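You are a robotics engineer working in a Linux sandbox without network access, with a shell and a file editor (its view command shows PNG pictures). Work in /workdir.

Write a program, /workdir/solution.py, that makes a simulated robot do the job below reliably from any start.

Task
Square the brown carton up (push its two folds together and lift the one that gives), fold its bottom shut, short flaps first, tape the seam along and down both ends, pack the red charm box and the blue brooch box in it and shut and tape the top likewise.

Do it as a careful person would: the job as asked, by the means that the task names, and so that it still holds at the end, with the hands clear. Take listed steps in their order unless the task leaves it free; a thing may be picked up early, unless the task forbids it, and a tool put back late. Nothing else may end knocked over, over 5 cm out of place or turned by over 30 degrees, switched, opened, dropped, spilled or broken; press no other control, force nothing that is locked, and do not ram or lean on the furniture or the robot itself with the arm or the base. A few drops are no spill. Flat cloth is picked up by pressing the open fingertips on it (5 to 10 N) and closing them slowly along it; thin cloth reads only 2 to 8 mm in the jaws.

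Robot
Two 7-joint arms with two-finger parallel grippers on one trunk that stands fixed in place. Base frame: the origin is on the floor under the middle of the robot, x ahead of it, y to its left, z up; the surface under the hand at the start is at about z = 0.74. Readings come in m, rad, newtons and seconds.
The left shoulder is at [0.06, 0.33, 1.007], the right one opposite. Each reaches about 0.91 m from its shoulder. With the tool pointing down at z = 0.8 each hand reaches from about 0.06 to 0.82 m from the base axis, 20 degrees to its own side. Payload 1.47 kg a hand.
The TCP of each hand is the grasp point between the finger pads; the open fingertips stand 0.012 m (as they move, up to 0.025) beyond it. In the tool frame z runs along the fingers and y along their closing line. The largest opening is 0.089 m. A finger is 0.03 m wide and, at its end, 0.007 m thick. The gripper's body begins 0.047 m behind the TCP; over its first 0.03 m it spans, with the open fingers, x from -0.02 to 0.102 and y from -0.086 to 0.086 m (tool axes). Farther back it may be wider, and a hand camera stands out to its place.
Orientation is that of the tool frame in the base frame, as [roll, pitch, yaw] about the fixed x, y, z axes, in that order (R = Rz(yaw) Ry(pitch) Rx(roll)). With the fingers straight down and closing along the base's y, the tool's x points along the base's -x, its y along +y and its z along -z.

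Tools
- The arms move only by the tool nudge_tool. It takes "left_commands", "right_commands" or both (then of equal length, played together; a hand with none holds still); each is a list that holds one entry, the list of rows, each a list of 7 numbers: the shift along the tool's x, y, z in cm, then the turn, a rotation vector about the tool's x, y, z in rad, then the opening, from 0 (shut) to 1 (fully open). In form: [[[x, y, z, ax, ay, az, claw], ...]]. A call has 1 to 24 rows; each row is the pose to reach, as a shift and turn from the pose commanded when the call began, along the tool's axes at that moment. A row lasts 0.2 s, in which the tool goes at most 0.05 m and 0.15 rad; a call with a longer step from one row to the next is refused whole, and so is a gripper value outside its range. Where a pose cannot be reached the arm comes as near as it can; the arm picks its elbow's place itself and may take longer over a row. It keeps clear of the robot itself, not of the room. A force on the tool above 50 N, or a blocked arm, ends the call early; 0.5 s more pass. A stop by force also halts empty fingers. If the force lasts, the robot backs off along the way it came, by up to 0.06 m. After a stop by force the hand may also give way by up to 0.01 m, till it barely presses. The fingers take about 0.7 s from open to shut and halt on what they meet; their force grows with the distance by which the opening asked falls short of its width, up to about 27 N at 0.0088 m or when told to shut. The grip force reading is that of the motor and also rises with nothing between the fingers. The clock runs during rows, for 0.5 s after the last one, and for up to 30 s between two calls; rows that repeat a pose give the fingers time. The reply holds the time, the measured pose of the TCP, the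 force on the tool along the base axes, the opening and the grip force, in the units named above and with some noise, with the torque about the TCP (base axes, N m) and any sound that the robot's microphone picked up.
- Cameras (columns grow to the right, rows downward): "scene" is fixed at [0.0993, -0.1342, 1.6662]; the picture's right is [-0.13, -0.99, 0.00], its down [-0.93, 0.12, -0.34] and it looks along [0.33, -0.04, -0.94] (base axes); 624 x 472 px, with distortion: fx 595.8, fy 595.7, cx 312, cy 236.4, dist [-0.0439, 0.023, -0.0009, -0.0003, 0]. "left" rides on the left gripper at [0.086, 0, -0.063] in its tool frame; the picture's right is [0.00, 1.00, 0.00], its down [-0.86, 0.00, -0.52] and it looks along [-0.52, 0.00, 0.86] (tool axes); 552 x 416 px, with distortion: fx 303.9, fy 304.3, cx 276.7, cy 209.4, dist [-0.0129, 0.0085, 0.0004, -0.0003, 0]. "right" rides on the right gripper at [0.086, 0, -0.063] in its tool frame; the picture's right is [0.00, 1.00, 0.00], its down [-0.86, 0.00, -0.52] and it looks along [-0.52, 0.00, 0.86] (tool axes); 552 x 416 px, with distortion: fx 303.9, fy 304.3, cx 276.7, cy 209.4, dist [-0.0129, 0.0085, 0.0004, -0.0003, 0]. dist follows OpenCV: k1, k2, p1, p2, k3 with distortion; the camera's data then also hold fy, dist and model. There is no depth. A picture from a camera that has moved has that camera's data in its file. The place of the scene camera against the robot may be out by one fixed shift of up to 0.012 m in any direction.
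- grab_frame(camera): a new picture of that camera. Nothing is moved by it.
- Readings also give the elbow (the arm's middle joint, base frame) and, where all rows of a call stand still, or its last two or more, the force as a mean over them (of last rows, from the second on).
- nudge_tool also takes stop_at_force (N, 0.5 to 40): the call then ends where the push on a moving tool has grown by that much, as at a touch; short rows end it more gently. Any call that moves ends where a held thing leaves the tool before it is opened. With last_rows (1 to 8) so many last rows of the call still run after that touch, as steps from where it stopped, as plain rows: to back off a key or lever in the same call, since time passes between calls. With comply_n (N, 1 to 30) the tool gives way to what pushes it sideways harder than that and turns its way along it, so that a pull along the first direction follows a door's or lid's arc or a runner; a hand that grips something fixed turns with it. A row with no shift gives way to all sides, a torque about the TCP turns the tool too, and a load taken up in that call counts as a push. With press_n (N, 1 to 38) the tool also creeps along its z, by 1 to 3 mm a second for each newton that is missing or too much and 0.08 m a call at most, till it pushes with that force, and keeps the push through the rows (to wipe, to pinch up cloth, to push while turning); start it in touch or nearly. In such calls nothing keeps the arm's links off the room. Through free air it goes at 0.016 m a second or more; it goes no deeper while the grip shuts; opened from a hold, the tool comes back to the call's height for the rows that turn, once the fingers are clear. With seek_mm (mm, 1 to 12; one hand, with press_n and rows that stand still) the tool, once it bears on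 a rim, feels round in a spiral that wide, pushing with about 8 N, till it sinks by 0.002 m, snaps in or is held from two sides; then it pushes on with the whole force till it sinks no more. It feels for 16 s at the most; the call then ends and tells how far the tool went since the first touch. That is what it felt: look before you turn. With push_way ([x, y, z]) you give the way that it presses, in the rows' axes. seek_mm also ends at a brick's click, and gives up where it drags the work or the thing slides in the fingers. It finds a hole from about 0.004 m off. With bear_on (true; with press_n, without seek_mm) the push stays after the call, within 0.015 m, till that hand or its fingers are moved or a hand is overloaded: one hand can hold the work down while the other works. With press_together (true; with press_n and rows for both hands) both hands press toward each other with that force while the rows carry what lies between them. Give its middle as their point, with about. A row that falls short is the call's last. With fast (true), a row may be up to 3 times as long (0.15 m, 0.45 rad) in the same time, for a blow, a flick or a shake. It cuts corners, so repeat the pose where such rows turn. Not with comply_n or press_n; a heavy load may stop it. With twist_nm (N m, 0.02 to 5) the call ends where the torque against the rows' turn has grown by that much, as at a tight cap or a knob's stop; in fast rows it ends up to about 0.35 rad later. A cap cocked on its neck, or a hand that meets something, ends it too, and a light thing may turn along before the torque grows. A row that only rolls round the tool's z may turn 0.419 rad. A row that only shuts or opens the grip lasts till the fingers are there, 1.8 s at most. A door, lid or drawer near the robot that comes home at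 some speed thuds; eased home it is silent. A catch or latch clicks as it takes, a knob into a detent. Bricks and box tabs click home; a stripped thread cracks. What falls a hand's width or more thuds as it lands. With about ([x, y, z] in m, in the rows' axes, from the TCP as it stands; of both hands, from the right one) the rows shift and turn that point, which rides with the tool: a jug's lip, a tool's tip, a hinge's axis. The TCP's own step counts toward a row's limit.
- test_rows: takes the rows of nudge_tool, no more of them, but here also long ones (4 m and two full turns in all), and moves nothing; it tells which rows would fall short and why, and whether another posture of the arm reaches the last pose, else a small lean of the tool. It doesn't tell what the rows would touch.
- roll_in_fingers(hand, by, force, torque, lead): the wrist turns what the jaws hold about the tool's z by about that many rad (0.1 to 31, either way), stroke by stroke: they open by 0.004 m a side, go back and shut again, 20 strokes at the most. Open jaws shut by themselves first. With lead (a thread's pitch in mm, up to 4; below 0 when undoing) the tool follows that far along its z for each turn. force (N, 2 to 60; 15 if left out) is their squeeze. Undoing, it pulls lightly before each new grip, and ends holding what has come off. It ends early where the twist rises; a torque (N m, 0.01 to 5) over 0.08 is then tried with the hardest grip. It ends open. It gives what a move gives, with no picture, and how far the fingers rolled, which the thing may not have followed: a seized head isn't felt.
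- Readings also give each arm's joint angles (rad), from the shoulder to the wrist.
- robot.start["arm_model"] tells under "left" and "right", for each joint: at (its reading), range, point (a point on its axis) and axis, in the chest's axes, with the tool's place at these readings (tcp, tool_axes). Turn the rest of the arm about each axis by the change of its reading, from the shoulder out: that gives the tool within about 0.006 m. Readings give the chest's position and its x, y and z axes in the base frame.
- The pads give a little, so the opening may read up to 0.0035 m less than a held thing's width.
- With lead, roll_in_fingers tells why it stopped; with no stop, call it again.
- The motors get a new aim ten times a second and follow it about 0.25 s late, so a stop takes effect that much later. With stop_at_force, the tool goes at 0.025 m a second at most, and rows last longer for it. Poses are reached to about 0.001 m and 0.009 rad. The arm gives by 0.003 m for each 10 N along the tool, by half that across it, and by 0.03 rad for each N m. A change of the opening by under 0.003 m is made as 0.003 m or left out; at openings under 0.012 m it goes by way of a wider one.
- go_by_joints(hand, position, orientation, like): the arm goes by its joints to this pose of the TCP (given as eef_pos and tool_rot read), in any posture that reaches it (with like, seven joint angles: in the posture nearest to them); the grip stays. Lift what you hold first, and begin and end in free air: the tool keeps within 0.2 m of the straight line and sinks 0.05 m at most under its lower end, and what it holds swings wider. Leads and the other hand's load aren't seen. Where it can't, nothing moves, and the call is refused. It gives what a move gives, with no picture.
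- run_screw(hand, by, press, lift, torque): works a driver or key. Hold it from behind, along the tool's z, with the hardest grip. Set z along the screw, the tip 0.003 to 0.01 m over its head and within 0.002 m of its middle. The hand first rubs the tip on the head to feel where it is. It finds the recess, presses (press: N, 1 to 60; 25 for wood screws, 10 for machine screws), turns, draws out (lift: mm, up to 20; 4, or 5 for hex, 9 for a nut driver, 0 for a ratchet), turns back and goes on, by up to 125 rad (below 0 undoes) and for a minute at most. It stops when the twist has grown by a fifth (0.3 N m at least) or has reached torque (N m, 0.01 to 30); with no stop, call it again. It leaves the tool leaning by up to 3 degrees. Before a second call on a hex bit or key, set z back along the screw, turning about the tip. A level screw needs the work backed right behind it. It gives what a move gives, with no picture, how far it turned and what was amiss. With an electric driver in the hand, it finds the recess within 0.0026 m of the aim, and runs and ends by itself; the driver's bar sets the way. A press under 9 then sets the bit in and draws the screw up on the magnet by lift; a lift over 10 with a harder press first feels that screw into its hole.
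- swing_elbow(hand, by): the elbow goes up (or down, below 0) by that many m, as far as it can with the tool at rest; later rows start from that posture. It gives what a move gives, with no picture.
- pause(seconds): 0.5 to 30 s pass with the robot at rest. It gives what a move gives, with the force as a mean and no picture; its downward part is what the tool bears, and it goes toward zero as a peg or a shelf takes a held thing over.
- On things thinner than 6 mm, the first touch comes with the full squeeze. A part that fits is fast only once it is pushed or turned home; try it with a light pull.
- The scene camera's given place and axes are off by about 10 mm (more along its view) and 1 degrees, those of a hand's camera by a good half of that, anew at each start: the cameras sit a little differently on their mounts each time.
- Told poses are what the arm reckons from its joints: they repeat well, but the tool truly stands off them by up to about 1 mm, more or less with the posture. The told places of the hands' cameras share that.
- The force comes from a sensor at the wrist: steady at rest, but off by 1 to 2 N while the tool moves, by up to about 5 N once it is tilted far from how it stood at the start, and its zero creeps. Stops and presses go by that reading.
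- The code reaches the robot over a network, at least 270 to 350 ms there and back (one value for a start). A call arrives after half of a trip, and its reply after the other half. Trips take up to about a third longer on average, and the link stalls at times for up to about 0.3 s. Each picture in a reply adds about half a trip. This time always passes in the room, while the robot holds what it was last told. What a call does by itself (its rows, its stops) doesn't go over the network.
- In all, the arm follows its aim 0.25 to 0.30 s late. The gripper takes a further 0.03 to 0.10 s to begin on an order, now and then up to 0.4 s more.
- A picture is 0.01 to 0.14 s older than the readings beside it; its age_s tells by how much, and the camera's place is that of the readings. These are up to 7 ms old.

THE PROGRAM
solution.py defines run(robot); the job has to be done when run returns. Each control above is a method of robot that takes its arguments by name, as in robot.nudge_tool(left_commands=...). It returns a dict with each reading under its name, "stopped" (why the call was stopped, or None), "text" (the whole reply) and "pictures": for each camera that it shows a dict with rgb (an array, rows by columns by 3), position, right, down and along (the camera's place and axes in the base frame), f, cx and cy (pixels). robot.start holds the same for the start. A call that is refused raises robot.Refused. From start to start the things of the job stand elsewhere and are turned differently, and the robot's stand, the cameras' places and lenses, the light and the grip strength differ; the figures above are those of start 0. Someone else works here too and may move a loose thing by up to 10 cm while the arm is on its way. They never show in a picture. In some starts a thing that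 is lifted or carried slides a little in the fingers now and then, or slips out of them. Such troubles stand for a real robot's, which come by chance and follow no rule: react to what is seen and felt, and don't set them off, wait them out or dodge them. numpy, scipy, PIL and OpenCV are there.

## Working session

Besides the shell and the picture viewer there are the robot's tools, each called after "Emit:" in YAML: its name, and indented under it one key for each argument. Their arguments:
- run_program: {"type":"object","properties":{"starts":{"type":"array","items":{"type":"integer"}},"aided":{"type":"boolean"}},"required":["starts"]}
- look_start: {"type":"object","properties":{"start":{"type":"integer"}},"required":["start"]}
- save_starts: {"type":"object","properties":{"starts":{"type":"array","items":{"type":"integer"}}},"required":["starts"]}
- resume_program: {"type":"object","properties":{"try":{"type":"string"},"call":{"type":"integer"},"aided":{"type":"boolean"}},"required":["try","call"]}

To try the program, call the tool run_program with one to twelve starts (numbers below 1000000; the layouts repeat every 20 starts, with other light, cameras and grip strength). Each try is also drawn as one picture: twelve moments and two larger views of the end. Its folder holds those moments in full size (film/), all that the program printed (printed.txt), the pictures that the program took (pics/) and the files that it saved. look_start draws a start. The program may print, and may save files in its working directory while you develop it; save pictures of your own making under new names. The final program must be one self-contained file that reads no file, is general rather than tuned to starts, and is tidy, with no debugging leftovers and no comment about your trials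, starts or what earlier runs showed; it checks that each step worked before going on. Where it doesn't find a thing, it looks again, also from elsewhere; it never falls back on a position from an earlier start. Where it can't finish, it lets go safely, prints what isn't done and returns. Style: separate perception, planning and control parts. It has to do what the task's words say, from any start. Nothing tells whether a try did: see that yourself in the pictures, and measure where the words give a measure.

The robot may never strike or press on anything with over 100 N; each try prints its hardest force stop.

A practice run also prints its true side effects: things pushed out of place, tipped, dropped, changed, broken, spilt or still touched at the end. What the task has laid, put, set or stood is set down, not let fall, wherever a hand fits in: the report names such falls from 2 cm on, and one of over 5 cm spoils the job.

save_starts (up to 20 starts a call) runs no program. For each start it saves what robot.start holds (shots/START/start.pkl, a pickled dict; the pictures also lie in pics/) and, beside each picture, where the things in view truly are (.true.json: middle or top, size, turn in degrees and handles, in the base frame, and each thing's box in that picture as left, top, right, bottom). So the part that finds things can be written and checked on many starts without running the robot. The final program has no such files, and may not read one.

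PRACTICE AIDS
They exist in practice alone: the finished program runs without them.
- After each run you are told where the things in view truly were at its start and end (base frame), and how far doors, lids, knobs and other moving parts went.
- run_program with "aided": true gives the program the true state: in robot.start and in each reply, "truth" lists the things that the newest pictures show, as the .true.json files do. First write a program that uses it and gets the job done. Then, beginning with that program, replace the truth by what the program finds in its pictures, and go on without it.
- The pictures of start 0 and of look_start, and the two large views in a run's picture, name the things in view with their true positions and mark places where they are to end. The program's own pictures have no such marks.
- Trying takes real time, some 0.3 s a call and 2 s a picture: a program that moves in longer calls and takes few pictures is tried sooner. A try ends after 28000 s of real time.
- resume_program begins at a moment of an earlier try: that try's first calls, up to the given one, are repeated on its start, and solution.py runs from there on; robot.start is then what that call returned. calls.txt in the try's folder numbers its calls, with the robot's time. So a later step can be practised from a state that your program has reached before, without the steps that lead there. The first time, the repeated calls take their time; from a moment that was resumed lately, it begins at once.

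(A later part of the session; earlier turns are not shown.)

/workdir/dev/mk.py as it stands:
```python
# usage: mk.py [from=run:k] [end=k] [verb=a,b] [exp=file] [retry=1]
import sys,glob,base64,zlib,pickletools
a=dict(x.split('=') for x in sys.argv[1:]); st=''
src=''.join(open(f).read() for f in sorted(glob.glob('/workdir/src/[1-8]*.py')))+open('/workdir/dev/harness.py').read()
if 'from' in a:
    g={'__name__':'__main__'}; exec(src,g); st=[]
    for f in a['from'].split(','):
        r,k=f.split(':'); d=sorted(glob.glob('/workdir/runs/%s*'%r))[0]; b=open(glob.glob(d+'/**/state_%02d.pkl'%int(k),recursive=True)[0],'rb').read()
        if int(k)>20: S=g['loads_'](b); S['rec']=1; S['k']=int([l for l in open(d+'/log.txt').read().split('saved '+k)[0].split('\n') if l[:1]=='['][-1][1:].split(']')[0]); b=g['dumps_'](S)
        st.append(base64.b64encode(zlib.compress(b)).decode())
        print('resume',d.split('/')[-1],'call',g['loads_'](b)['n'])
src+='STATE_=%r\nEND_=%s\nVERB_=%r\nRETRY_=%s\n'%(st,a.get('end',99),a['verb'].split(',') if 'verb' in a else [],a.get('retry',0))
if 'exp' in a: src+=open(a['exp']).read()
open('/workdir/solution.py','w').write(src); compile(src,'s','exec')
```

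View /workdir/view/b101.png

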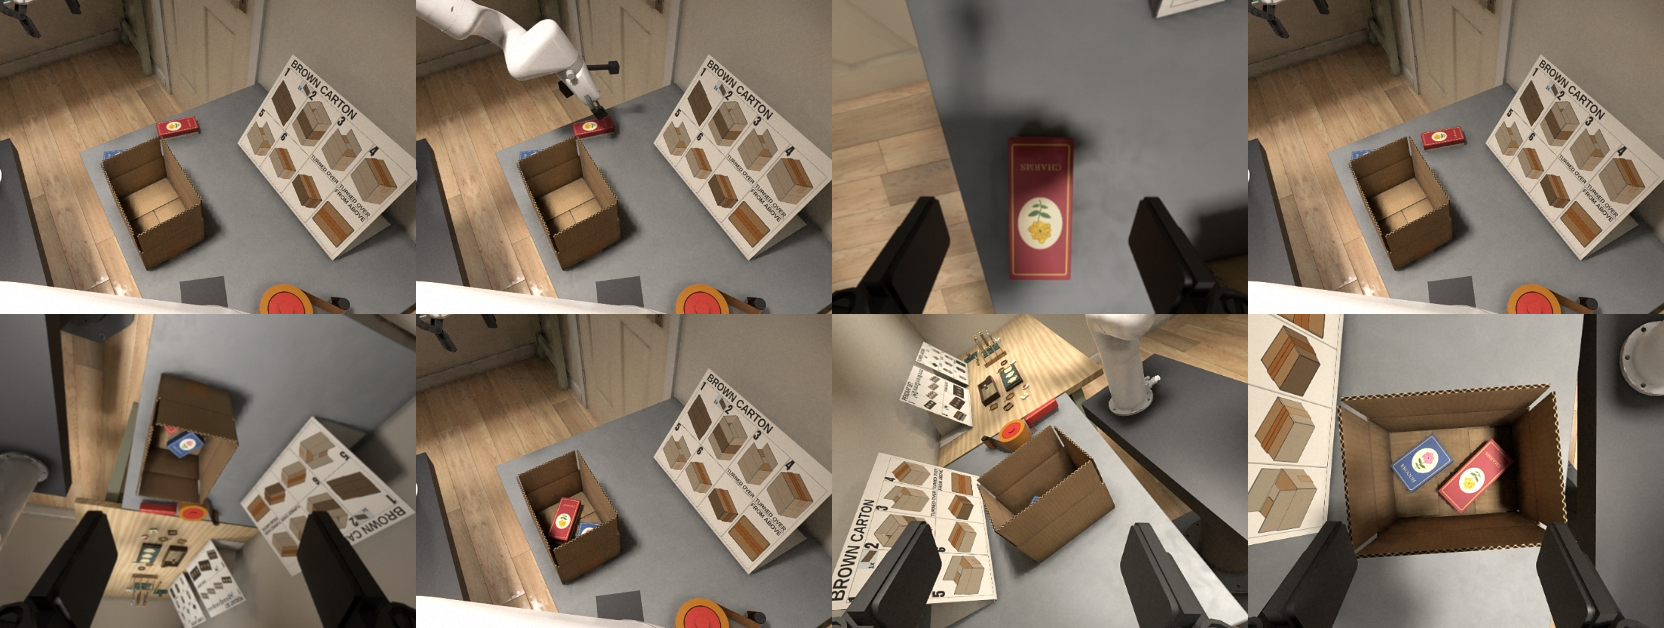

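```bash
cd /workdir; python3 dev/mk.py retry=1 exp=exp/drops.py
```

```text
(no output)
```

Emit:
run_program:
  starts: [200,201,202,210,211,165,167,169,172,174,176,179]
  aided: true

```text
start 200: the program ran to its end; ended at 1559 s after 866 calls; force stops 0; side effects: order brooch was dropped, not set down; order charms was dropped, not set down; tape gun was dropped, not set down; picture: runs/102_start200/film.png
truly, at the start (base frame, m): brown carton middle [0.413, -0.212, 0.742], turned -109.0 degrees; red charm box middle [0.511, 0.015, 0.755], turned 173.0 degrees; brown carton inside top [0.371, -0.198, 0.818], turned -109.0 degrees; blue brooch box middle [0.338, -0.003, 0.757], turned 3.0 degrees; brown carton back top flap middle [0.449, -0.383, 0.751], turned to 0.0 degrees (shut 90.0, open 0.0); brown carton back wall middle [0.365, -0.354, 0.751], turned to 178.0 degrees (shut 90.0, open 0.0); red tape gun middle [0.385, -0.55, 0.769], turned 1.0 degrees; brown carton front top flap middle [0.497, -0.241, 0.742], turned to 0.0 degrees (shut 90.0, open 0.0); brown carton back bottom flap middle [0.281, -0.326, 0.751], turned to 0.0 degrees (shut 90.0, open 0.0); brown carton left top flap middle [0.503, -0.211, 0.748], turned to 0.0 degrees (shut 90.0, open 0.0); carton leaflet middle [0.668, -0.22, 0.873], turned -88.0 degrees; brown carton left wall middle [0.423, -0.184, 0.748], turned to 2.0 degrees (shut 90.0, open 0.0); brown carton left bottom flap middle [0.342, -0.156, 0.748], turned to 0.0 degrees (shut 90.0, open 0.0); brown carton front bottom flap middle [0.329, -0.184, 0.742], turned to 0.0 degrees (shut 90.0, open 0.0)
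truly, at the end (base frame, m): brown carton middle [0.441, -0.208, 0.792], turned -133.0 degrees; brown carton back top flap middle [0.353, -0.133, 0.843], turned to 90.3 degrees (shut 90.0, open 0.0); brown carton left top flap middle [0.43, -0.108, 0.839], turned to 90.0 degrees (shut 90.0, open 0.0); red tape gun middle [0.385, -0.554, 0.769], turned 8.0 degrees; brown carton front top flap middle [0.412, -0.183, 0.843], turned to 90.3 degrees (shut 90.0, open 0.0); brown carton back wall middle [0.325, -0.107, 0.792], turned to 91.7 degrees (shut 90.0, open 0.0); brown carton left wall middle [0.455, -0.079, 0.792], turned to 88.3 degrees (shut 90.0, open 0.0); brown carton right top flap middle [0.335, -0.208, 0.839], turned to 90.0 degrees (shut 90.0, open 0.0)
truly, parts that move: brown carton back top flap turns from 90 (shut) to 0 (open) degrees: 0 at the start, -2.2 to 90.8 on the way, 90.3 at the end; brown carton back wall turns from 90 (shut) to 0 (open) degrees: 178 at the start, 45 to 178 on the way, 91.7 at the end; brown carton front top flap turns from 90 (shut) to 0 (open) degrees: 0 at the start, 0 to 90.3 on the way, 90.3 at the end; brown carton back bottom flap turns from 90 (shut) to 0 (open) degrees: 0 at the start, -2.3 to 90.7 on the way, 90.1 at the end; brown carton left top flap turns from 90 (shut) to 0 (open) degrees: 0 at the start, 0 to 129.1 on the way, 90 at the end; brown carton left wall turns from 90 (shut) to 0 (open) degrees: 2 at the start, 2 to 135 on the way, 88.3 at the end; brown carton left bottom flap turns from 90 (shut) to 0 (open) degrees: 0 at the start, 0 to 128.7 on the way, 89.7 at the end; brown carton front bottom flap turns from 90 (shut) to 0 (open) degrees: 0 at the start, -0.2 to 90.3 on the way, 90 at the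 end
Could not tape the top yet: the tape gun has moved
end #866 t=1558 real 2330

start 201: the program ran to its end; ended at 1118 s after 652 calls; force stops 0; side effects: order charms on the floor; order charms was dropped, not set down; picture: runs/102_start201/film.png
truly, at the start (base frame, m): brown carton middle [0.572, -0.11, 0.742], turned -91.0 degrees; red charm box middle [0.637, 0.117, 0.755], turned 106.0 degrees; brown carton inside top [0.528, -0.11, 0.818], turned -91.0 degrees; blue brooch box middle [0.495, 0.1, 0.757], turned -98.0 degrees; brown carton back bottom flap middle [0.48, -0.258, 0.751], turned to 0.0 degrees (shut 90.0, open 0.0); brown carton back wall middle [0.569, -0.26, 0.751], turned to 178.0 degrees (shut 90.0, open 0.0); brown carton front bottom flap middle [0.483, -0.109, 0.742], turned to 0.0 degrees (shut 90.0, open 0.0); brown carton back top flap middle [0.658, -0.262, 0.751], turned to 0.0 degrees (shut 90.0, open 0.0); brown carton left bottom flap middle [0.488, -0.079, 0.748], turned to 0.0 degrees (shut 90.0, open 0.0); brown carton left wall middle [0.573, -0.08, 0.748], turned to 2.0 degrees (shut 90.0, open 0.0); brown carton front top flap middle [0.661, -0.112, 0.742], turned to 0.0 degrees (shut 90.0, open 0.0); brown carton left top flap middle [0.658, -0.082, 0.748], turned to 0.0 degrees (shut 90.0, open 0.0); red tape gun middle [0.656, -0.5, 0.769], turned 12.0 degrees
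truly, at the end (base frame, m): brown carton middle [0.611, -0.154, 0.792], turned -110.0 degrees; brown carton inside top [0.539, -0.127, 0.748], turned -110.0 degrees; blue brooch box middle [0.492, 0.098, 0.757], turned -98.0 degrees; brown carton back top flap middle [0.465, -0.107, 0.881], turned to -0.3 degrees (shut 90.0, open 0.0); brown carton left top flap middle [0.575, -0.031, 0.877], turned to 0.8 degrees (shut 90.0, open 0.0); brown carton right top flap middle [0.501, -0.231, 0.877], turned to -0.1 degrees (shut 90.0, open 0.0)
truly, parts that move: brown carton back bottom flap turns from 90 (shut) to 0 (open) degrees: 0 at the start, -0.1 to 90.7 on the way, 90.2 at the end; brown carton back wall turns from 90 (shut) to 0 (open) degrees: 178 at the start, 45 to 178 on the way, 92.6 at the end; brown carton front bottom flap turns from 90 (shut) to 0 (open) degrees: 0 at the start, -2.4 to 90.3 on the way, 90.2 at the end; brown carton back top flap turns from 90 (shut) to 0 (open) degrees: 0 at the start, -2.3 to 0.8 on the way, -0.3 at the end; brown carton left bottom flap turns from 90 (shut) to 0 (open) degrees: 0 at the start, 0 to 131.7 on the way, 89.9 at the end; brown carton left wall turns from 90 (shut) to 0 (open) degrees: 2 at the start, 2 to 135 on the way, 87.4 at the end; brown carton front top flap turns from 90 (shut) to 0 (open) degrees: 0 at the start, 0 to 2.3 on the way, 0.6 at the end; brown carton left top flap turns from 90 (shut) to 0 (open) degrees: 0 at the start, 0 to 0.8 on the way, 0.8 at the end
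Could not pack the red box yet: the red box was not found
Could not pack the red box yet: the red box was not found
Could not pack the red box yet: the red box was not found
Could not pack the red box yet: the red box was not found
end #652 t=1112 real 1538

start 202: the program ran to its end; ended at 1121 s after 570 calls; force stops 0; side effects: order charms was dropped, not set down; red charm box was let fall 23 cm into its place; picture: runs/102_start202/film.png
truly, at the start (base frame, m): brown carton middle [0.363, -0.117, 0.742], turned -71.0 degrees; red charm box middle [0.615, 0.036, 0.755], turned 85.0 degrees; brown carton inside top [0.321, -0.131, 0.818], turned -71.0 degrees; blue brooch box middle [0.484, 0.072, 0.757], turned -131.0 degrees; brown carton back wall middle [0.412, -0.259, 0.751], turned to 178.0 degrees (shut 90.0, open 0.0); red tape gun middle [0.389, -0.503, 0.769], turned -1.0 degrees; brown carton back top flap middle [0.496, -0.23, 0.751], turned to 0.0 degrees (shut 90.0, open 0.0); brown carton back bottom flap middle [0.327, -0.287, 0.751], turned to 0.0 degrees (shut 90.0, open 0.0); brown carton left top flap middle [0.434, -0.061, 0.748], turned to 0.0 degrees (shut 90.0, open 0.0); carton leaflet middle [0.713, -0.245, 0.873], turned -94.0 degrees; brown carton front top flap middle [0.447, -0.088, 0.742], turned to 0.0 degrees (shut 90.0, open 0.0); brown carton left wall middle [0.354, -0.088, 0.748], turned to 2.0 degrees (shut 90.0, open 0.0); brown carton left bottom flap middle [0.273, -0.116, 0.748], turned to 0.0 degrees (shut 90.0, open 0.0); brown carton front bottom flap middle [0.279, -0.145, 0.742], turned to 0.0 degrees (shut 90.0, open 0.0)
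truly, at the end (base frame, m): brown carton middle [0.296, -0.21, 0.792], turned 88.0 degrees; red charm box middle [0.612, -0.017, 0.755], turned 146.0 degrees; brown carton inside top [0.373, -0.213, 0.748], turned 88.0 degrees; blue brooch box middle [0.621, -0.582, 0.757], turned 85.0 degrees; brown carton left top flap middle [0.369, -0.32, 0.877], turned to -0.0 degrees (shut 90.0, open 0.0); red tape gun middle [0.385, -0.504, 0.769], turned 2.0 degrees; brown carton left wall middle [0.369, -0.32, 0.792], turned to 90.3 degrees (shut 90.0, open 0.0); brown carton back top flap middle [0.45, -0.217, 0.881], turned to -0.0 degrees (shut 90.0, open 0.0); brown carton front top flap middle [0.296, -0.21, 0.881], turned to -0.0 degrees (shut 90.0, open 0.0)
truly, parts that move: brown carton back wall turns from 90 (shut) to 0 (open) degrees: 178 at the start, 45 to 178 on the way, 89.7 at the end; brown carton back top flap turns from 90 (shut) to 0 (open) degrees: 0 at the start, -2.3 to 2.7 on the way, -0 at the end; brown carton back bottom flap turns from 90 (shut) to 0 (open) degrees: 0 at the start, -2.2 to 90.3 on the way, 90.2 at the end; brown carton left top flap turns from 90 (shut) to 0 (open) degrees: 0 at the start, 0 to 0 on the way, -0 at the end; brown carton front top flap turns from 90 (shut) to 0 (open) degrees: 0 at the start, 0 to 1.6 on the way, -0 at the end; brown carton left wall turns from 90 (shut) to 0 (open) degrees: 2 at the start, 2 to 135 on the way, 90.3 at the end; brown carton left bottom flap turns from 90 (shut) to 0 (open) degrees: 0 at the start, 0 to 127.2 on the way, 89.9 at the end; brown carton front bottom flap turns from 90 (shut) to 0 (open) degrees: 0 at the start, -0.5 to 90.7 on the way, 90.2 at the end
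Could not pack the red box yet: the hands have no room at the carton
Could not pack the red box yet: the hands have no room at the carton
Could not pack the red box yet: the hands have no room at the carton
Could not pack the red box yet: the hands have no room at the carton
end #570 t=1060 real 1684

start 210: the program ran to its end; ended at 1292 s after 711 calls; force stops 0; side effects: tape gun on the floor; order charms was dropped, not set down; order brooch was dropped, not set down; blue brooch box was let fall 20 cm into its place; picture: runs/102_start210/film.png
truly, at the start (base frame, m): brown carton middle [0.574, -0.146, 0.742], turned -86.0 degrees; red charm box middle [0.607, 0.099, 0.755], turned -118.0 degrees; brown carton inside top [0.53, -0.149, 0.818], turned -86.0 degrees; blue brooch box middle [0.48, 0.111, 0.757], turned -8.0 degrees; brown carton back bottom flap middle [0.498, -0.302, 0.751], turned to 0.0 degrees (shut 90.0, open 0.0); brown carton front bottom flap middle [0.486, -0.153, 0.742], turned to 0.0 degrees (shut 90.0, open 0.0); brown carton left bottom flap middle [0.487, -0.122, 0.748], turned to 0.0 degrees (shut 90.0, open 0.0); brown carton back wall middle [0.586, -0.295, 0.751], turned to 178.0 degrees (shut 90.0, open 0.0); brown carton left wall middle [0.572, -0.116, 0.748], turned to 2.0 degrees (shut 90.0, open 0.0); brown carton left top flap middle [0.657, -0.109, 0.748], turned to 0.0 degrees (shut 90.0, open 0.0); brown carton back top flap middle [0.675, -0.288, 0.751], turned to 0.0 degrees (shut 90.0, open 0.0); brown carton front top flap middle [0.663, -0.139, 0.742], turned to 0.0 degrees (shut 90.0, open 0.0); red tape gun middle [0.559, -0.473, 0.769], turned 6.0 degrees
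truly, at the end (base frame, m): brown carton middle [0.497, -0.246, 0.792], turned -145.0 degrees; blue brooch box middle [0.426, -0.227, 0.764], turned -89.0 degrees; brown carton front top flap middle [0.481, -0.224, 0.87], turned to 45.3 degrees (shut 90.0, open 0.0); brown carton back top flap middle [0.421, -0.149, 0.866], turned to 52.3 degrees (shut 90.0, open 0.0); brown carton right top flap middle [0.393, -0.223, 0.84], turned to 88.8 degrees (shut 90.0, open 0.0)
truly, parts that move: brown carton back bottom flap turns from 90 (shut) to 0 (open) degrees: 0 at the start, -0.2 to 90.7 on the way, 90.1 at the end; brown carton front bottom flap turns from 90 (shut) to 0 (open) degrees: 0 at the start, -2.3 to 90.3 on the way, 90.1 at the end; brown carton left bottom flap turns from 90 (shut) to 0 (open) degrees: 0 at the start, 0 to 131 on the way, 89.7 at the end; brown carton back wall turns from 90 (shut) to 0 (open) degrees: 178 at the start, 45 to 178 on the way, 92.6 at the end; brown carton left wall turns from 90 (shut) to 0 (open) degrees: 2 at the start, 2 to 135 on the way, 87.4 at the end; brown carton left top flap turns from 90 (shut) to 0 (open) degrees: 0 at the start, 0 to 127.7 on the way, 88.6 at the end; brown carton back top flap turns from 90 (shut) to 0 (open) degrees: 0 at the start, -1.7 to 90 on the way, 52.3 at the end; brown carton front top flap turns from 90 (shut) to 0 (open) degrees: 0 at the start, -2.3 to 90 on the way, 45.3 at the end
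Could not put the tape gun back yet: the hand lost what it held
Could not tape the top yet: the right arm did not get through: stopped (right hand): the held thing left the tool; the commanded p
Could not tape the top yet: the carton has moved
Could not tape the top yet: the right arm did not get through: stopped (right hand): the held thing left the tool; the commanded p
Could not tape the top yet: the tape gun was not found
end #711 t=1283 real 1815

start 211: the program ran to its end; ended at 1467 s after 799 calls; force stops 0; side effects: order brooch was dropped, not set down; tape gun was dropped, not set down; order charms was dropped, not set down; picture: runs/102_start211/film.png
truly, at the start (base frame, m): brown carton middle [0.494, 0.012, 0.742], turned -84.0 degrees; red charm box middle [0.572, 0.202, 0.755], turned -132.0 degrees; brown carton inside top [0.45, 0.007, 0.818], turned -84.0 degrees; blue brooch box middle [0.422, 0.249, 0.757], turned -45.0 degrees; brown carton back bottom flap middle [0.422, -0.147, 0.751], turned to 0.0 degrees (shut 90.0, open 0.0); brown carton back wall middle [0.51, -0.138, 0.751], turned to 178.0 degrees (shut 90.0, open 0.0); brown carton front bottom flap middle [0.406, 0.002, 0.742], turned to 0.0 degrees (shut 90.0, open 0.0); brown carton left bottom flap middle [0.407, 0.033, 0.748], turned to 0.0 degrees (shut 90.0, open 0.0); brown carton left wall middle [0.491, 0.041, 0.748], turned to 2.0 degrees (shut 90.0, open 0.0); brown carton back top flap middle [0.598, -0.128, 0.751], turned to 0.0 degrees (shut 90.0, open 0.0); brown carton front top flap middle [0.583, 0.021, 0.742], turned to 0.0 degrees (shut 90.0, open 0.0); brown carton left top flap middle [0.576, 0.05, 0.748], turned to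 0.0 degrees (shut 90.0, open 0.0); red tape gun middle [0.566, -0.346, 0.769], turned 11.0 degrees; carton leaflet middle [0.839, -0.028, 0.873], turned -84.0 degrees
truly, at the end (base frame, m): brown carton middle [0.532, 0.166, 0.792], turned -8.0 degrees; brown carton left top flap middle [0.457, 0.1, 0.839], turned to 90.0 degrees (shut 90.0, open 0.0); brown carton front top flap middle [0.527, 0.128, 0.843], turned to 90.3 degrees (shut 90.0, open 0.0); brown carton back top flap middle [0.522, 0.05, 0.843], turned to 90.3 degrees (shut 90.0, open 0.0); brown carton left wall middle [0.419, 0.104, 0.792], turned to 87.4 degrees (shut 90.0, open 0.0); brown carton right top flap middle [0.592, 0.078, 0.839], turned to 90.0 degrees (shut 90.0, open 0.0)
truly, parts that move: brown carton back bottom flap turns from 90 (shut) to 0 (open) degrees: 0 at the start, -2.4 to 90.7 on the way, 90.1 at the end; brown carton back wall turns from 90 (shut) to 0 (open) degrees: 178 at the start, 45 to 178 on the way, 92.6 at the end; brown carton front bottom flap turns from 90 (shut) to 0 (open) degrees: 0 at the start, -0.5 to 90.3 on the way, 90.1 at the end; brown carton left bottom flap turns from 90 (shut) to 0 (open) degrees: 0 at the start, 0 to 127.7 on the way, 89.8 at the end; brown carton left wall turns from 90 (shut) to 0 (open) degrees: 2 at the start, 2 to 135 on the way, 87.4 at the end; brown carton back top flap turns from 90 (shut) to 0 (open) degrees: 0 at the start, -1.6 to 90.7 on the way, 90.3 at the end; brown carton front top flap turns from 90 (shut) to 0 (open) degrees: 0 at the start, -2.2 to 90.3 on the way, 90.3 at the end; brown carton left top flap turns from 90 (shut) to 0 (open) degrees: 0 at the start, 0 to 128.6 on the way, 90 at the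 end
Could not tape the top yet: the tape gun had slid in the fingers
end #799 t=1466 real 2172

start 165: the program ran to its end; ended at 1818 s after 993 calls; force stops 0; side effects: order charms was dropped, not set down; tape gun was dropped, not set down; order brooch was dropped, not set down; picture: runs/102_start165/film.png
truly, at the start (base frame, m): brown carton middle [0.524, 0.029, 0.742], turned -59.0 degrees; red charm box middle [0.627, 0.24, 0.755], turned 77.0 degrees; brown carton inside top [0.486, 0.006, 0.818], turned -59.0 degrees; blue brooch box middle [0.431, 0.202, 0.757], turned -111.0 degrees; brown carton front bottom flap middle [0.448, -0.016, 0.742], turned to 0.0 degrees (shut 90.0, open 0.0); brown carton left bottom flap middle [0.436, 0.012, 0.748], turned to 0.0 degrees (shut 90.0, open 0.0); brown carton back bottom flap middle [0.524, -0.145, 0.751], turned to 0.0 degrees (shut 90.0, open 0.0); brown carton left wall middle [0.509, 0.055, 0.748], turned to 2.0 degrees (shut 90.0, open 0.0); brown carton back wall middle [0.601, -0.1, 0.751], turned to 178.0 degrees (shut 90.0, open 0.0); brown carton left top flap middle [0.582, 0.098, 0.748], turned to 0.0 degrees (shut 90.0, open 0.0); brown carton front top flap middle [0.601, 0.074, 0.742], turned to 0.0 degrees (shut 90.0, open 0.0); brown carton back top flap middle [0.677, -0.055, 0.751], turned to 0.0 degrees (shut 90.0, open 0.0); red tape gun middle [0.563, -0.372, 0.769], turned 6.0 degrees; carton leaflet middle [0.864, -0.096, 0.873], turned -89.0 degrees
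truly, at the end (base frame, m): brown carton middle [0.545, -0.065, 0.792], turned 164.0 degrees; brown carton right top flap middle [0.497, 0.029, 0.839], turned to 90.0 degrees (shut 90.0, open 0.0); brown carton back top flap middle [0.57, 0.048, 0.843], turned to 90.3 degrees (shut 90.0, open 0.0); brown carton right wall middle [0.459, 0.038, 0.792], turned to 87.4 degrees (shut 90.0, open 0.0)
truly, parts that move: brown carton front bottom flap turns from 90 (shut) to 0 (open) degrees: 0 at the start, -2.3 to 90.3 on the way, 90.1 at the end; brown carton left bottom flap turns from 90 (shut) to 0 (open) degrees: 0 at the start, 0 to 126.6 on the way, 89.7 at the end; brown carton back bottom flap turns from 90 (shut) to 0 (open) degrees: 0 at the start, -0.6 to 90.7 on the way, 90.1 at the end; brown carton left wall turns from 90 (shut) to 0 (open) degrees: 2 at the start, 2 to 135 on the way, 87.4 at the end; brown carton back wall turns from 90 (shut) to 0 (open) degrees: 178 at the start, 45 to 178 on the way, 92.6 at the end; brown carton left top flap turns from 90 (shut) to 0 (open) degrees: 0 at the start, 0 to 127.6 on the way, 90 at the end; brown carton front top flap turns from 90 (shut) to 0 (open) degrees: 0 at the start, -1.7 to 90.7 on the way, 90.3 at the end; brown carton back top flap turns from 90 (shut) to 0 (open) degrees: 0 at the start, -2.3 to 90.3 on the way, 90.3 at the end
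Could not take the tape gun yet: stopped in row 10 (right hand): the held thing left the tool; the commanded pose is now the measu
Could not pack the red box yet: stopped in row 8 (left hand): the held thing left the tool; the commanded pose is now the measured
Could not tape the top yet: the tape gun has moved
Could not tape the top yet: the seam is out of the gun's reach
end #993 t=1818 real 2584

start 167: the program ran to its end; ended at 1786 s after 1023 calls; force stops 0; side effects: order charms was dropped, not set down; tape gun was dropped, not set down; order brooch was dropped, not set down; picture: runs/102_start167/film.png
truly, at the start (base frame, m): brown carton middle [0.53, -0.108, 0.742], turned -94.0 degrees; red charm box middle [0.533, 0.141, 0.755], turned 62.0 degrees; brown carton inside top [0.485, -0.104, 0.818], turned -94.0 degrees; blue brooch box middle [0.403, 0.087, 0.757], turned 12.0 degrees; brown carton back bottom flap middle [0.431, -0.251, 0.751], turned to 0.0 degrees (shut 90.0, open 0.0); brown carton back wall middle [0.519, -0.257, 0.751], turned to 178.0 degrees (shut 90.0, open 0.0); brown carton front bottom flap middle [0.441, -0.101, 0.742], turned to 0.0 degrees (shut 90.0, open 0.0); brown carton left bottom flap middle [0.447, -0.071, 0.748], turned to 0.0 degrees (shut 90.0, open 0.0); brown carton left wall middle [0.532, -0.078, 0.748], turned to 2.0 degrees (shut 90.0, open 0.0); brown carton back top flap middle [0.608, -0.264, 0.751], turned to 0.0 degrees (shut 90.0, open 0.0); brown carton front top flap middle [0.619, -0.114, 0.742], turned to 0.0 degrees (shut 90.0, open 0.0); brown carton left top flap middle [0.617, -0.084, 0.748], turned to 0.0 degrees (shut 90.0, open 0.0); carton leaflet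 middle [0.778, -0.107, 0.873], turned -80.0 degrees; red tape gun middle [0.562, -0.443, 0.769], turned 7.0 degrees
truly, at the end (base frame, m): brown carton middle [0.474, -0.099, 0.792], turned 26.0 degrees; brown carton left top flap middle [0.448, -0.196, 0.839], turned to 90.0 degrees (shut 90.0, open 0.0)
truly, parts that move: brown carton back bottom flap turns from 90 (shut) to 0 (open) degrees: 0 at the start, -1.3 to 90.3 on the way, 90.1 at the end; brown carton back wall turns from 90 (shut) to 0 (open) degrees: 178 at the start, 45 to 178 on the way, 92.1 at the end; brown carton front bottom flap turns from 90 (shut) to 0 (open) degrees: 0 at the start, -2.3 to 90.7 on the way, 90.1 at the end; brown carton left bottom flap turns from 90 (shut) to 0 (open) degrees: 0 at the start, 0 to 127.1 on the way, 89.8 at the end; brown carton left wall turns from 90 (shut) to 0 (open) degrees: 2 at the start, 2 to 135 on the way, 87.9 at the end; brown carton back top flap turns from 90 (shut) to 0 (open) degrees: 0 at the start, -2.3 to 90.3 on the way, 90.3 at the end; brown carton front top flap turns from 90 (shut) to 0 (open) degrees: 0 at the start, -0.7 to 90.7 on the way, 90.3 at the end; brown carton left top flap turns from 90 (shut) to 0 (open) degrees: 0 at the start, 0 to 128.4 on the way, 90 at the end
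Could not put the tape gun back yet: the tape gun has moved
Could not put the tape gun back yet: the tape gun has moved
Could not put the tape gun back yet: the tape gun has moved
Could not put the tape gun back yet: the tape gun has moved
end #1023 t=1784 real 2527

start 169: the program ran to its end; ended at 762 s after 425 calls; force stops 0; side effects: tape gun on the floor; picture: runs/102_start169/film.png
truly, at the start (base frame, m): brown carton middle [0.436, -0.104, 0.742], turned -100.0 degrees; red charm box middle [0.484, 0.108, 0.755], turned -163.0 degrees; brown carton inside top [0.392, -0.096, 0.818], turned -100.0 degrees; blue brooch box middle [0.372, 0.112, 0.757], turned 60.0 degrees; brown carton back wall middle [0.409, -0.252, 0.751], turned to 178.0 degrees (shut 90.0, open 0.0); brown carton back top flap middle [0.496, -0.268, 0.751], turned to 0.0 degrees (shut 90.0, open 0.0); brown carton back bottom flap middle [0.321, -0.236, 0.751], turned to 0.0 degrees (shut 90.0, open 0.0); brown carton left wall middle [0.441, -0.075, 0.748], turned to 2.0 degrees (shut 90.0, open 0.0); brown carton front top flap middle [0.523, -0.12, 0.742], turned to 0.0 degrees (shut 90.0, open 0.0); brown carton front bottom flap middle [0.348, -0.089, 0.742], turned to 0.0 degrees (shut 90.0, open 0.0); brown carton left top flap middle [0.525, -0.09, 0.748], turned to 0.0 degrees (shut 90.0, open 0.0); brown carton left bottom flap middle [0.357, -0.06, 0.748], turned to 0.0 degrees (shut 90.0, open 0.0); red tape gun middle [0.502, -0.469, 0.769], turned 12.0 degrees; carton leaflet middle [0.764, -0.152, 0.873], turned -83.0 degrees
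truly, at the end (base frame, m): brown carton middle [0.343, -0.044, 0.866], turned -131.0 degrees; red charm box middle [0.484, 0.108, 0.755], turned -163.0 degrees; brown carton inside top [0.4, -0.095, 0.911], turned -131.0 degrees; blue brooch box middle [0.372, 0.112, 0.757], turned 60.0 degrees; brown carton front bottom flap middle [0.365, -0.064, 0.94], turned to 52.4 degrees (shut 90.0, open 0.0); brown carton left bottom flap middle [0.442, -0.045, 0.914], turned to 88.8 degrees (shut 90.0, open 0.0); brown carton left wall middle [0.469, -0.018, 0.866], turned to 87.4 degrees (shut 90.0, open 0.0); brown carton back bottom flap middle [0.433, -0.133, 0.944], turned to 45.6 degrees (shut 90.0, open 0.0); brown carton right bottom flap middle [0.354, -0.15, 0.914], turned to 88.6 degrees (shut 90.0, open 0.0); brown carton back wall middle [0.453, -0.151, 0.866], turned to 92.6 degrees (shut 90.0, open 0.0); brown carton left top flap middle [0.469, -0.018, 0.782], turned to -0.0 degrees (shut 90.0, open 0.0); brown carton front top flap middle [0.343, -0.045, 0.778], turned to 1.2 degrees (shut 90.0, open 0.0); brown carton right wall middle [0.327, -0.178, 0.866], turned to 87.4 degrees (shut 90.0, open 0.0)
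truly, parts that move: brown carton back wall turns from 90 (shut) to 0 (open) degrees: 178 at the start, 45 to 178 on the way, 92.6 at the end; brown carton back top flap turns from 90 (shut) to 0 (open) degrees: 0 at the start, 0 to 1.9 on the way, 0 at the end; brown carton back bottom flap turns from 90 (shut) to 0 (open) degrees: 0 at the start, -2.3 to 90.3 on the way, 45.6 at the end; brown carton left wall turns from 90 (shut) to 0 (open) degrees: 2 at the start, 2 to 135 on the way, 87.4 at the end; brown carton front top flap turns from 90 (shut) to 0 (open) degrees: 0 at the start, -0.6 to 1.2 on the way, 1.2 at the end; brown carton front bottom flap turns from 90 (shut) to 0 (open) degrees: 0 at the start, -0.6 to 90.7 on the way, 52.4 at the end; brown carton left top flap turns from 90 (shut) to 0 (open) degrees: 0 at the start, 0 to 0 on the way, -0 at the end; brown carton left bottom flap turns from 90 (shut) to 0 (open) degrees: 0 at the start, 0 to 128 on the way, 88.8 at the end
Could not tape the bottom yet: the tape gun was not found
Could not tape the bottom yet: the tape gun was not found
Could not tape the bottom yet: the tape gun was not found
Could not tape the bottom yet: the tape gun was not found
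end #425 t=753 real 1017

start 172: the program ran to its end; ended at 739 s after 386 calls; force stops 0; side effects: none; picture: runs/102_start172/film.png
truly, at the start (base frame, m): brown carton middle [0.522, -0.129, 0.742], turned -114.0 degrees; red charm box middle [0.547, 0.11, 0.755], turned 18.0 degrees; brown carton inside top [0.481, -0.111, 0.818], turned -114.0 degrees; blue brooch box middle [0.37, 0.041, 0.757], turned 8.0 degrees; carton leaflet middle [0.76, -0.229, 0.873], turned -97.0 degrees; brown carton back top flap middle [0.544, -0.302, 0.751], turned to 0.0 degrees (shut 90.0, open 0.0); brown carton back wall middle [0.462, -0.266, 0.751], turned to 178.0 degrees (shut 90.0, open 0.0); brown carton front top flap middle [0.604, -0.165, 0.742], turned to 0.0 degrees (shut 90.0, open 0.0); brown carton left top flap middle [0.612, -0.136, 0.748], turned to 0.0 degrees (shut 90.0, open 0.0); brown carton left wall middle [0.534, -0.102, 0.748], turned to 2.0 degrees (shut 90.0, open 0.0); brown carton back bottom flap middle [0.381, -0.231, 0.751], turned to 0.0 degrees (shut 90.0, open 0.0); red tape gun middle [0.454, -0.466, 0.769], turned -1.0 degrees; brown carton front bottom flap middle [0.441, -0.094, 0.742], turned to 0.0 degrees (shut 90.0, open 0.0); brown carton left bottom flap middle [0.456, -0.068, 0.748], turned to 0.0 degrees (shut 90.0, open 0.0)
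truly, at the end (base frame, m): brown carton middle [0.391, -0.381, 0.866], turned 9.0 degrees; red charm box middle [0.535, 0.136, 0.755], turned 15.0 degrees; blue brooch box middle [0.702, 0.132, 0.757], turned 83.0 degrees; brown carton front bottom flap middle [0.387, -0.354, 0.944], turned to 45.3 degrees (shut 90.0, open 0.0); brown carton left bottom flap middle [0.315, -0.317, 0.914], turned to 88.6 degrees (shut 90.0, open 0.0); brown carton back bottom flap middle [0.379, -0.258, 0.94], turned to 52.3 degrees (shut 90.0, open 0.0); brown carton right bottom flap middle [0.45, -0.293, 0.914], turned to 88.8 degrees (shut 90.0, open 0.0); brown carton left wall middle [0.277, -0.321, 0.866], turned to 87.4 degrees (shut 90.0, open 0.0); brown carton right wall middle [0.488, -0.288, 0.866], turned to 87.4 degrees (shut 90.0, open 0.0); brown carton back wall middle [0.374, -0.228, 0.866], turned to 92.6 degrees (shut 90.0, open 0.0); brown carton front top flap middle [0.391, -0.381, 0.778], turned to 0.1 degrees (shut 90.0, open 0.0); brown carton left top flap middle [0.277, -0.321, 0.782], turned to -0.0 degrees (shut 90.0, open 0.0)
truly, parts that move: brown carton back top flap turns from 90 (shut) to 0 (open) degrees: 0 at the start, -0.4 to 0.9 on the way, 0.3 at the end; brown carton back wall turns from 90 (shut) to 0 (open) degrees: 178 at the start, 45 to 178 on the way, 92.6 at the end; brown carton front top flap turns from 90 (shut) to 0 (open) degrees: 0 at the start, 0 to 1.4 on the way, 0.1 at the end; brown carton left top flap turns from 90 (shut) to 0 (open) degrees: 0 at the start, 0 to 0 on the way, -0 at the end; brown carton left wall turns from 90 (shut) to 0 (open) degrees: 2 at the start, 2 to 135 on the way, 87.4 at the end; brown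 carton back bottom flap turns from 90 (shut) to 0 (open) degrees: 0 at the start, -2.3 to 90.2 on the way, 52.3 at the end; brown carton front bottom flap turns from 90 (shut) to 0 (open) degrees: 0 at the start, 0 to 90.2 on the way, 45.3 at the end; brown carton left bottom flap turns from 90 (shut) to 0 (open) degrees: 0 at the start, 0 to 126.6 on the way, 88.6 at the end
Could not tape the bottom yet: the tape gun was not found
Could not tape the bottom yet: the hands have no room at the tape gun
Could not tape the bottom yet: the hands have no room at the tape gun
Could not tape the bottom yet: the hands have no room at the tape gun
end #386 t=724 real 1031

start 174: the program ran to its end; ended at 1529 s after 875 calls; force stops 0; side effects: order brooch was dropped, not set down; picture: runs/102_start174/film.png
truly, at the start (base frame, m): brown carton middle [0.512, -0.006, 0.742], turned -107.0 degrees; red charm box middle [0.601, 0.223, 0.755], turned -121.0 degrees; brown carton inside top [0.469, 0.007, 0.818], turned -107.0 degrees; blue brooch box middle [0.453, 0.224, 0.757], turned 80.0 degrees; brown carton back bottom flap middle [0.383, -0.124, 0.751], turned to 0.0 degrees (shut 90.0, open 0.0); brown carton back wall middle [0.468, -0.15, 0.751], turned to 178.0 degrees (shut 90.0, open 0.0); brown carton left bottom flap middle [0.44, 0.047, 0.748], turned to 0.0 degrees (shut 90.0, open 0.0); brown carton front bottom flap middle [0.427, 0.019, 0.742], turned to 0.0 degrees (shut 90.0, open 0.0); brown carton back top flap middle [0.553, -0.176, 0.751], turned to 0.0 degrees (shut 90.0, open 0.0); brown carton left wall middle [0.521, 0.022, 0.748], turned to 2.0 degrees (shut 90.0, open 0.0); brown carton front top flap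 middle [0.597, -0.032, 0.742], turned to 0.0 degrees (shut 90.0, open 0.0); brown carton left top flap middle [0.602, -0.002, 0.748], turned to 0.0 degrees (shut 90.0, open 0.0); red tape gun middle [0.529, -0.354, 0.769], turned 7.0 degrees
truly, at the end (base frame, m): brown carton middle [0.508, -0.022, 0.792], turned 168.0 degrees; brown carton right top flap middle [0.453, 0.069, 0.839], turned to 90.0 degrees (shut 90.0, open 0.0); brown carton back top flap middle [0.525, 0.092, 0.843], turned to 90.3 degrees (shut 90.0, open 0.0); brown carton right wall middle [0.415, 0.076, 0.792], turned to 87.4 degrees (shut 90.0, open 0.0); brown carton front top flap middle [0.515, 0.015, 0.843], turned to 90.3 degrees (shut 90.0, open 0.0); brown carton back wall middle [0.533, 0.13, 0.792], turned to 92.6 degrees (shut 90.0, open 0.0)
truly, parts that move: brown carton back bottom flap turns from 90 (shut) to 0 (open) degrees: 0 at the start, -2.3 to 90.3 on the way, 90.1 at the end; brown carton back wall turns from 90 (shut) to 0 (open) degrees: 178 at the start, 45 to 178 on the way, 92.6 at the end; brown carton left bottom flap turns from 90 (shut) to 0 (open) degrees: 0 at the start, 0 to 128.9 on the way, 89.7 at the end; brown carton front bottom flap turns from 90 (shut) to 0 (open) degrees: 0 at the start, -0.7 to 90.7 on the way, 90.1 at the end; brown carton back top flap turns from 90 (shut) to 0 (open) degrees: 0 at the start, -2.3 to 90.3 on the way, 90.3 at the end; brown carton left wall turns from 90 (shut) to 0 (open) degrees: 2 at the start, 2 to 135 on the way, 87.4 at the end; brown carton front top flap turns from 90 (shut) to 0 (open) degrees: 0 at the start, -0.6 to 90.6 on the way, 90.3 at the end; brown carton left top flap turns from 90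 (shut) to 0 (open) degrees: 0 at the start, 0 to 126.8 on the way, 90 at the end
Could not tape the bottom yet: the right arm did not get through: stopped (right hand): the held thing left the tool; the commande
Could not tape the bottom yet: the hand lost what it held
Could not put the tape gun back yet: the right arm did not get through: stopped (right hand): the held thing left the tool; the co
Could not put the tape gun back yet: the tape gun was not found
Could not put the tape gun back yet: the tape gun was not found
Could not put the tape gun back yet: the tape gun was not found
FAIL #875 reach)),
               key=lambda sighting: sighting.support, default=Sighting(thing, 0.0))
  File "solution.py", line 1100, in <genexpr>
    return max((refine(views, guess) for guess in guesses + [thing] * bool(reach)),
                ~~~~~~^^^^^^^^^^^^^^
  File "solution.py", line 1065, in refine
    change, support = fit_outline(views, lambda x: thing.varied(x).solids(), thing.doubts())
                      ~~~~~~~~~~~^^^^^^^^^^^^^^^^^^^^^^^^^^^^^^^^^^^^^^^^^^^^^^^^^^^^^^^^^^^
  File "solution.py", line 1043, in fit_outline
    shapes = np.array([np.concatenate([solid.vertices
end #875 t=1518 real 2213

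start 176: the program ran to its end; ended at 1284 s after 718 calls; force stops 0; side effects: order brooch was dropped, not set down; picture: runs/102_start176/film.png
truly, at the start (base frame, m): brown carton middle [0.481, -0.127, 0.742], turned -79.0 degrees; red charm box middle [0.568, 0.12, 0.755], turned -103.0 degrees; brown carton inside top [0.438, -0.136, 0.818], turned -79.0 degrees; blue brooch box middle [0.411, 0.075, 0.757], turned -149.0 degrees; brown carton back wall middle [0.511, -0.274, 0.751], turned to 178.0 degrees (shut 90.0, open 0.0); brown carton back bottom flap middle [0.424, -0.292, 0.751], turned to 0.0 degrees (shut 90.0, open 0.0); brown carton back top flap middle [0.598, -0.257, 0.751], turned to 0.0 degrees (shut 90.0, open 0.0); brown carton front bottom flap middle [0.394, -0.145, 0.742], turned to 0.0 degrees (shut 90.0, open 0.0); brown carton left wall middle [0.475, -0.098, 0.748], turned to 2.0 degrees (shut 90.0, open 0.0); brown carton left bottom flap middle [0.392, -0.115, 0.748], turned to 0.0 degrees (shut 90.0, open 0.0); brown carton front top flap middle [0.568, -0.11, 0.742], turned to 0.0 degrees (shut 90.0, open 0.0); brown carton left top flap middle [0.559, -0.081, 0.748], turned to 0.0 degrees (shut 90.0, open 0.0); red tape gun middle [0.533, -0.453, 0.769], turned 5.0 degrees; carton leaflet middle [0.827, -0.097, 0.873], turned -87.0 degrees
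truly, at the end (base frame, m): brown carton middle [0.574, 0.042, 0.792], turned -20.0 degrees; brown carton left top flap middle [0.486, -0.006, 0.839], turned to 90.0 degrees (shut 90.0, open 0.0); brown carton front top flap middle [0.561, 0.006, 0.843], turned to 90.3 degrees (shut 90.0, open 0.0); brown carton left wall middle [0.45, 0.005, 0.792], turned to 87.8 degrees (shut 90.0, open 0.0); red tape gun middle [0.54, -0.496, 0.786], turned 13.0 degrees; brown carton back top flap middle [0.54, -0.068, 0.843], turned to 90.3 degrees (shut 90.0, open 0.0)
truly, parts that move: brown carton back wall turns from 90 (shut) to 0 (open) degrees: 178 at the start, 45 to 178 on the way, 92.2 at the end; brown carton back bottom flap turns from 90 (shut) to 0 (open) degrees: 0 at the start, -2.3 to 90.7 on the way, 90.1 at the end; brown carton back top flap turns from 90 (shut) to 0 (open) degrees: 0 at the start, -2.2 to 90.7 on the way, 90.3 at the end; brown carton front bottom flap turns from 90 (shut) to 0 (open) degrees: 0 at the start, -0.3 to 90.3 on the way, 90.1 at the end; brown carton left wall turns from 90 (shut) to 0 (open) degrees: 2 at the start, 2 to 135 on the way, 87.8 at the end; brown carton left bottom flap turns from 90 (shut) to 0 (open) degrees: 0 at the start, 0 to 136.8 on the way, 89.8 at the end; brown carton front top flap turns from 90 (shut) to 0 (open) degrees: 0 at the start, -0.2 to 90.3 on the way, 90.3 at the end; brown carton left top flap turns from 90 (shut) to 0 (open) degrees: 0 at the start, 0 to 126.3 on the way, 90 at the end
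FAIL #718 reach)),
               key=lambda sighting: sighting.support, default=Sighting(thing, 0.0))
  File "solution.py", line 1100, in <genexpr>
    return max((refine(views, guess) for guess in guesses + [thing] * bool(reach)),
                ~~~~~~^^^^^^^^^^^^^^
  File "solution.py", line 1065, in refine
    change, support = fit_outline(views, lambda x: thing.varied(x).solids(), thing.doubts())
                      ~~~~~~~~~~~^^^^^^^^^^^^^^^^^^^^^^^^^^^^^^^^^^^^^^^^^^^^^^^^^^^^^^^^^^^
  File "solution.py", line 1043, in fit_outline
    shapes = np.array([np.concatenate([solid.vertices
end #718 t=1282 real 2004

start 179: the program ran to its end; ended at 1225 s after 722 calls; force stops 0; side effects: none; picture: runs/102_start179/film.png
truly, at the start (base frame, m): brown carton middle [0.44, -0.206, 0.742], turned -83.0 degrees; red charm box middle [0.503, 0.003, 0.755], turned 86.0 degrees; brown carton inside top [0.395, -0.211, 0.818], turned -83.0 degrees; blue brooch box middle [0.375, 0.026, 0.757], turned 56.0 degrees; brown carton left top flap middle [0.52, -0.165, 0.748], turned to 0.0 degrees (shut 90.0, open 0.0); brown carton back bottom flap middle [0.37, -0.365, 0.751], turned to 0.0 degrees (shut 90.0, open 0.0); brown carton back wall middle [0.458, -0.354, 0.751], turned to 178.0 degrees (shut 90.0, open 0.0); brown carton front top flap middle [0.528, -0.195, 0.742], turned to 0.0 degrees (shut 90.0, open 0.0); brown carton left wall middle [0.436, -0.176, 0.748], turned to 2.0 degrees (shut 90.0, open 0.0); brown carton back top flap middle [0.546, -0.343, 0.751], turned to 0.0 degrees (shut 90.0, open 0.0); brown carton front bottom flap middle [0.351, -0.216, 0.742], turned to 0.0 degrees (shut 90.0, open 0.0); red tape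 gun middle [0.446, -0.53, 0.769], turned -1.0 degrees; brown carton left bottom flap middle [0.352, -0.186, 0.748], turned to 0.0 degrees (shut 90.0, open 0.0); carton leaflet middle [0.767, -0.267, 0.873], turned -98.0 degrees
truly, at the end (base frame, m): brown carton middle [0.465, -0.118, 0.792], turned -147.0 degrees; red charm box middle [0.385, -0.067, 0.762], turned -17.0 degrees; brown carton inside top [0.424, -0.054, 0.748], turned -147.0 degrees; blue brooch box middle [0.472, -0.045, 0.764], turned -23.0 degrees; brown carton back top flap middle [0.393, -0.018, 0.866], turned to 52.3 degrees (shut 90.0, open 0.0); brown carton front top flap middle [0.451, -0.095, 0.87], turned to 45.0 degrees (shut 90.0, open 0.0); brown carton left top flap middle [0.479, -0.019, 0.84], turned to 88.5 degrees (shut 90.0, open 0.0); brown carton right top flap middle [0.363, -0.091, 0.84], turned to 88.7 degrees (shut 90.0, open 0.0); brown carton back wall middle [0.377, 0.008, 0.792], turned to 92.4 degrees (shut 90.0, open 0.0); brown carton left wall middle [0.511, 0.003, 0.792], turned to 87.6 degrees (shut 90.0, open 0.0); brown carton right wall middle [0.331, -0.113, 0.792], turned to 87.6 degrees (shut 90.0, open 0.0)
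truly, parts that move: brown carton left top flap turns from 90 (shut) to 0 (open) degrees: 0 at the start, 0 to 125.6 on the way, 88.5 at the end; brown carton back bottom flap turns from 90 (shut) to 0 (open) degrees: 0 at the start, -2.3 to 90.3 on the way, 90.1 at the end; brown carton back wall turns from 90 (shut) to 0 (open) degrees: 178 at the start, 45 to 178 on the way, 92.4 at the end; brown carton front top flap turns from 90 (shut) to 0 (open) degrees: 0 at the start, -2.2 to 90.3 on the way, 45 at the end; brown carton left wall turns from 90 (shut) to 0 (open) degrees: 2 at the start, 2 to 135 on the way, 87.6 at the end; brown carton back top flap turns from 90 (shut) to 0 (open) degrees: 0 at the start, 0 to 90.3 on the way, 52.3 at the end; brown carton front bottom flap turns from 90 (shut) to 0 (open) degrees: 0 at the start, -0.1 to 90.6 on the way, 90.1 at the end; brown carton left bottom flap turns from 90 (shut) to 0 (open) degrees: 0 at the start, 0 to 126.8 on the way, 89.8 at the end
Could not pack the red box yet: the red box has moved
Could not pack the red box yet: the right arm did not get through: stopped (right hand): the held thing left the tool; the command
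Could not tape the top yet: the hands have no room at the tape gun
Could not tape the top yet: the hands have no room at the tape gun
Could not tape the top yet: the hands have no room at the tape gun
Could not tape the top yet: the hands have no room at the tape gun
end #722 t=1215 real 1762
```

```bash
cd /workdir && cp bak/solution_101.py solution.py; for d in runs/102_*; do echo "$d $(grep -c ' DROP ' $d/log.txt) drops; last step $(grep '^\[' $d/log.txt | tail -1 | cut -c1-30); finished $(ls $d/state_17.pkl 2>/dev/null | wc -l)"; done
```

```text
runs/102_start165 4 drops; last step [16] put the tape gun back #99; finished 1
runs/102_start167 4 drops; last step [16] put the tape gun back #10; finished 1
runs/102_start169 1 drops; last step [6] tape the bottom #236 t=446; finished 0
runs/102_start172 1 drops; last step [6] tape the bottom #252 t=464; finished 0
runs/102_start174 4 drops; last step [16] put the tape gun back #71; finished 0
runs/102_start176 4 drops; last step [15] tape the top #627 t=1120 ; finished 0
runs/102_start179 3 drops; last step [15] tape the top #668 t=1147 ; finished 0
runs/102_start200 4 drops; last step [16] put the tape gun back #86; finished 1
runs/102_start201 2 drops; last step [10] pack the red box #426 t=7; finished 0
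runs/102_start202 2 drops; last step [10] pack the red box #486 t=8; finished 0
runs/102_start210 4 drops; last step [15] tape the top #595 t=1089 ; finished 0
runs/102_start211 4 drops; last step [16] put the tape gun back #79; finished 1
```

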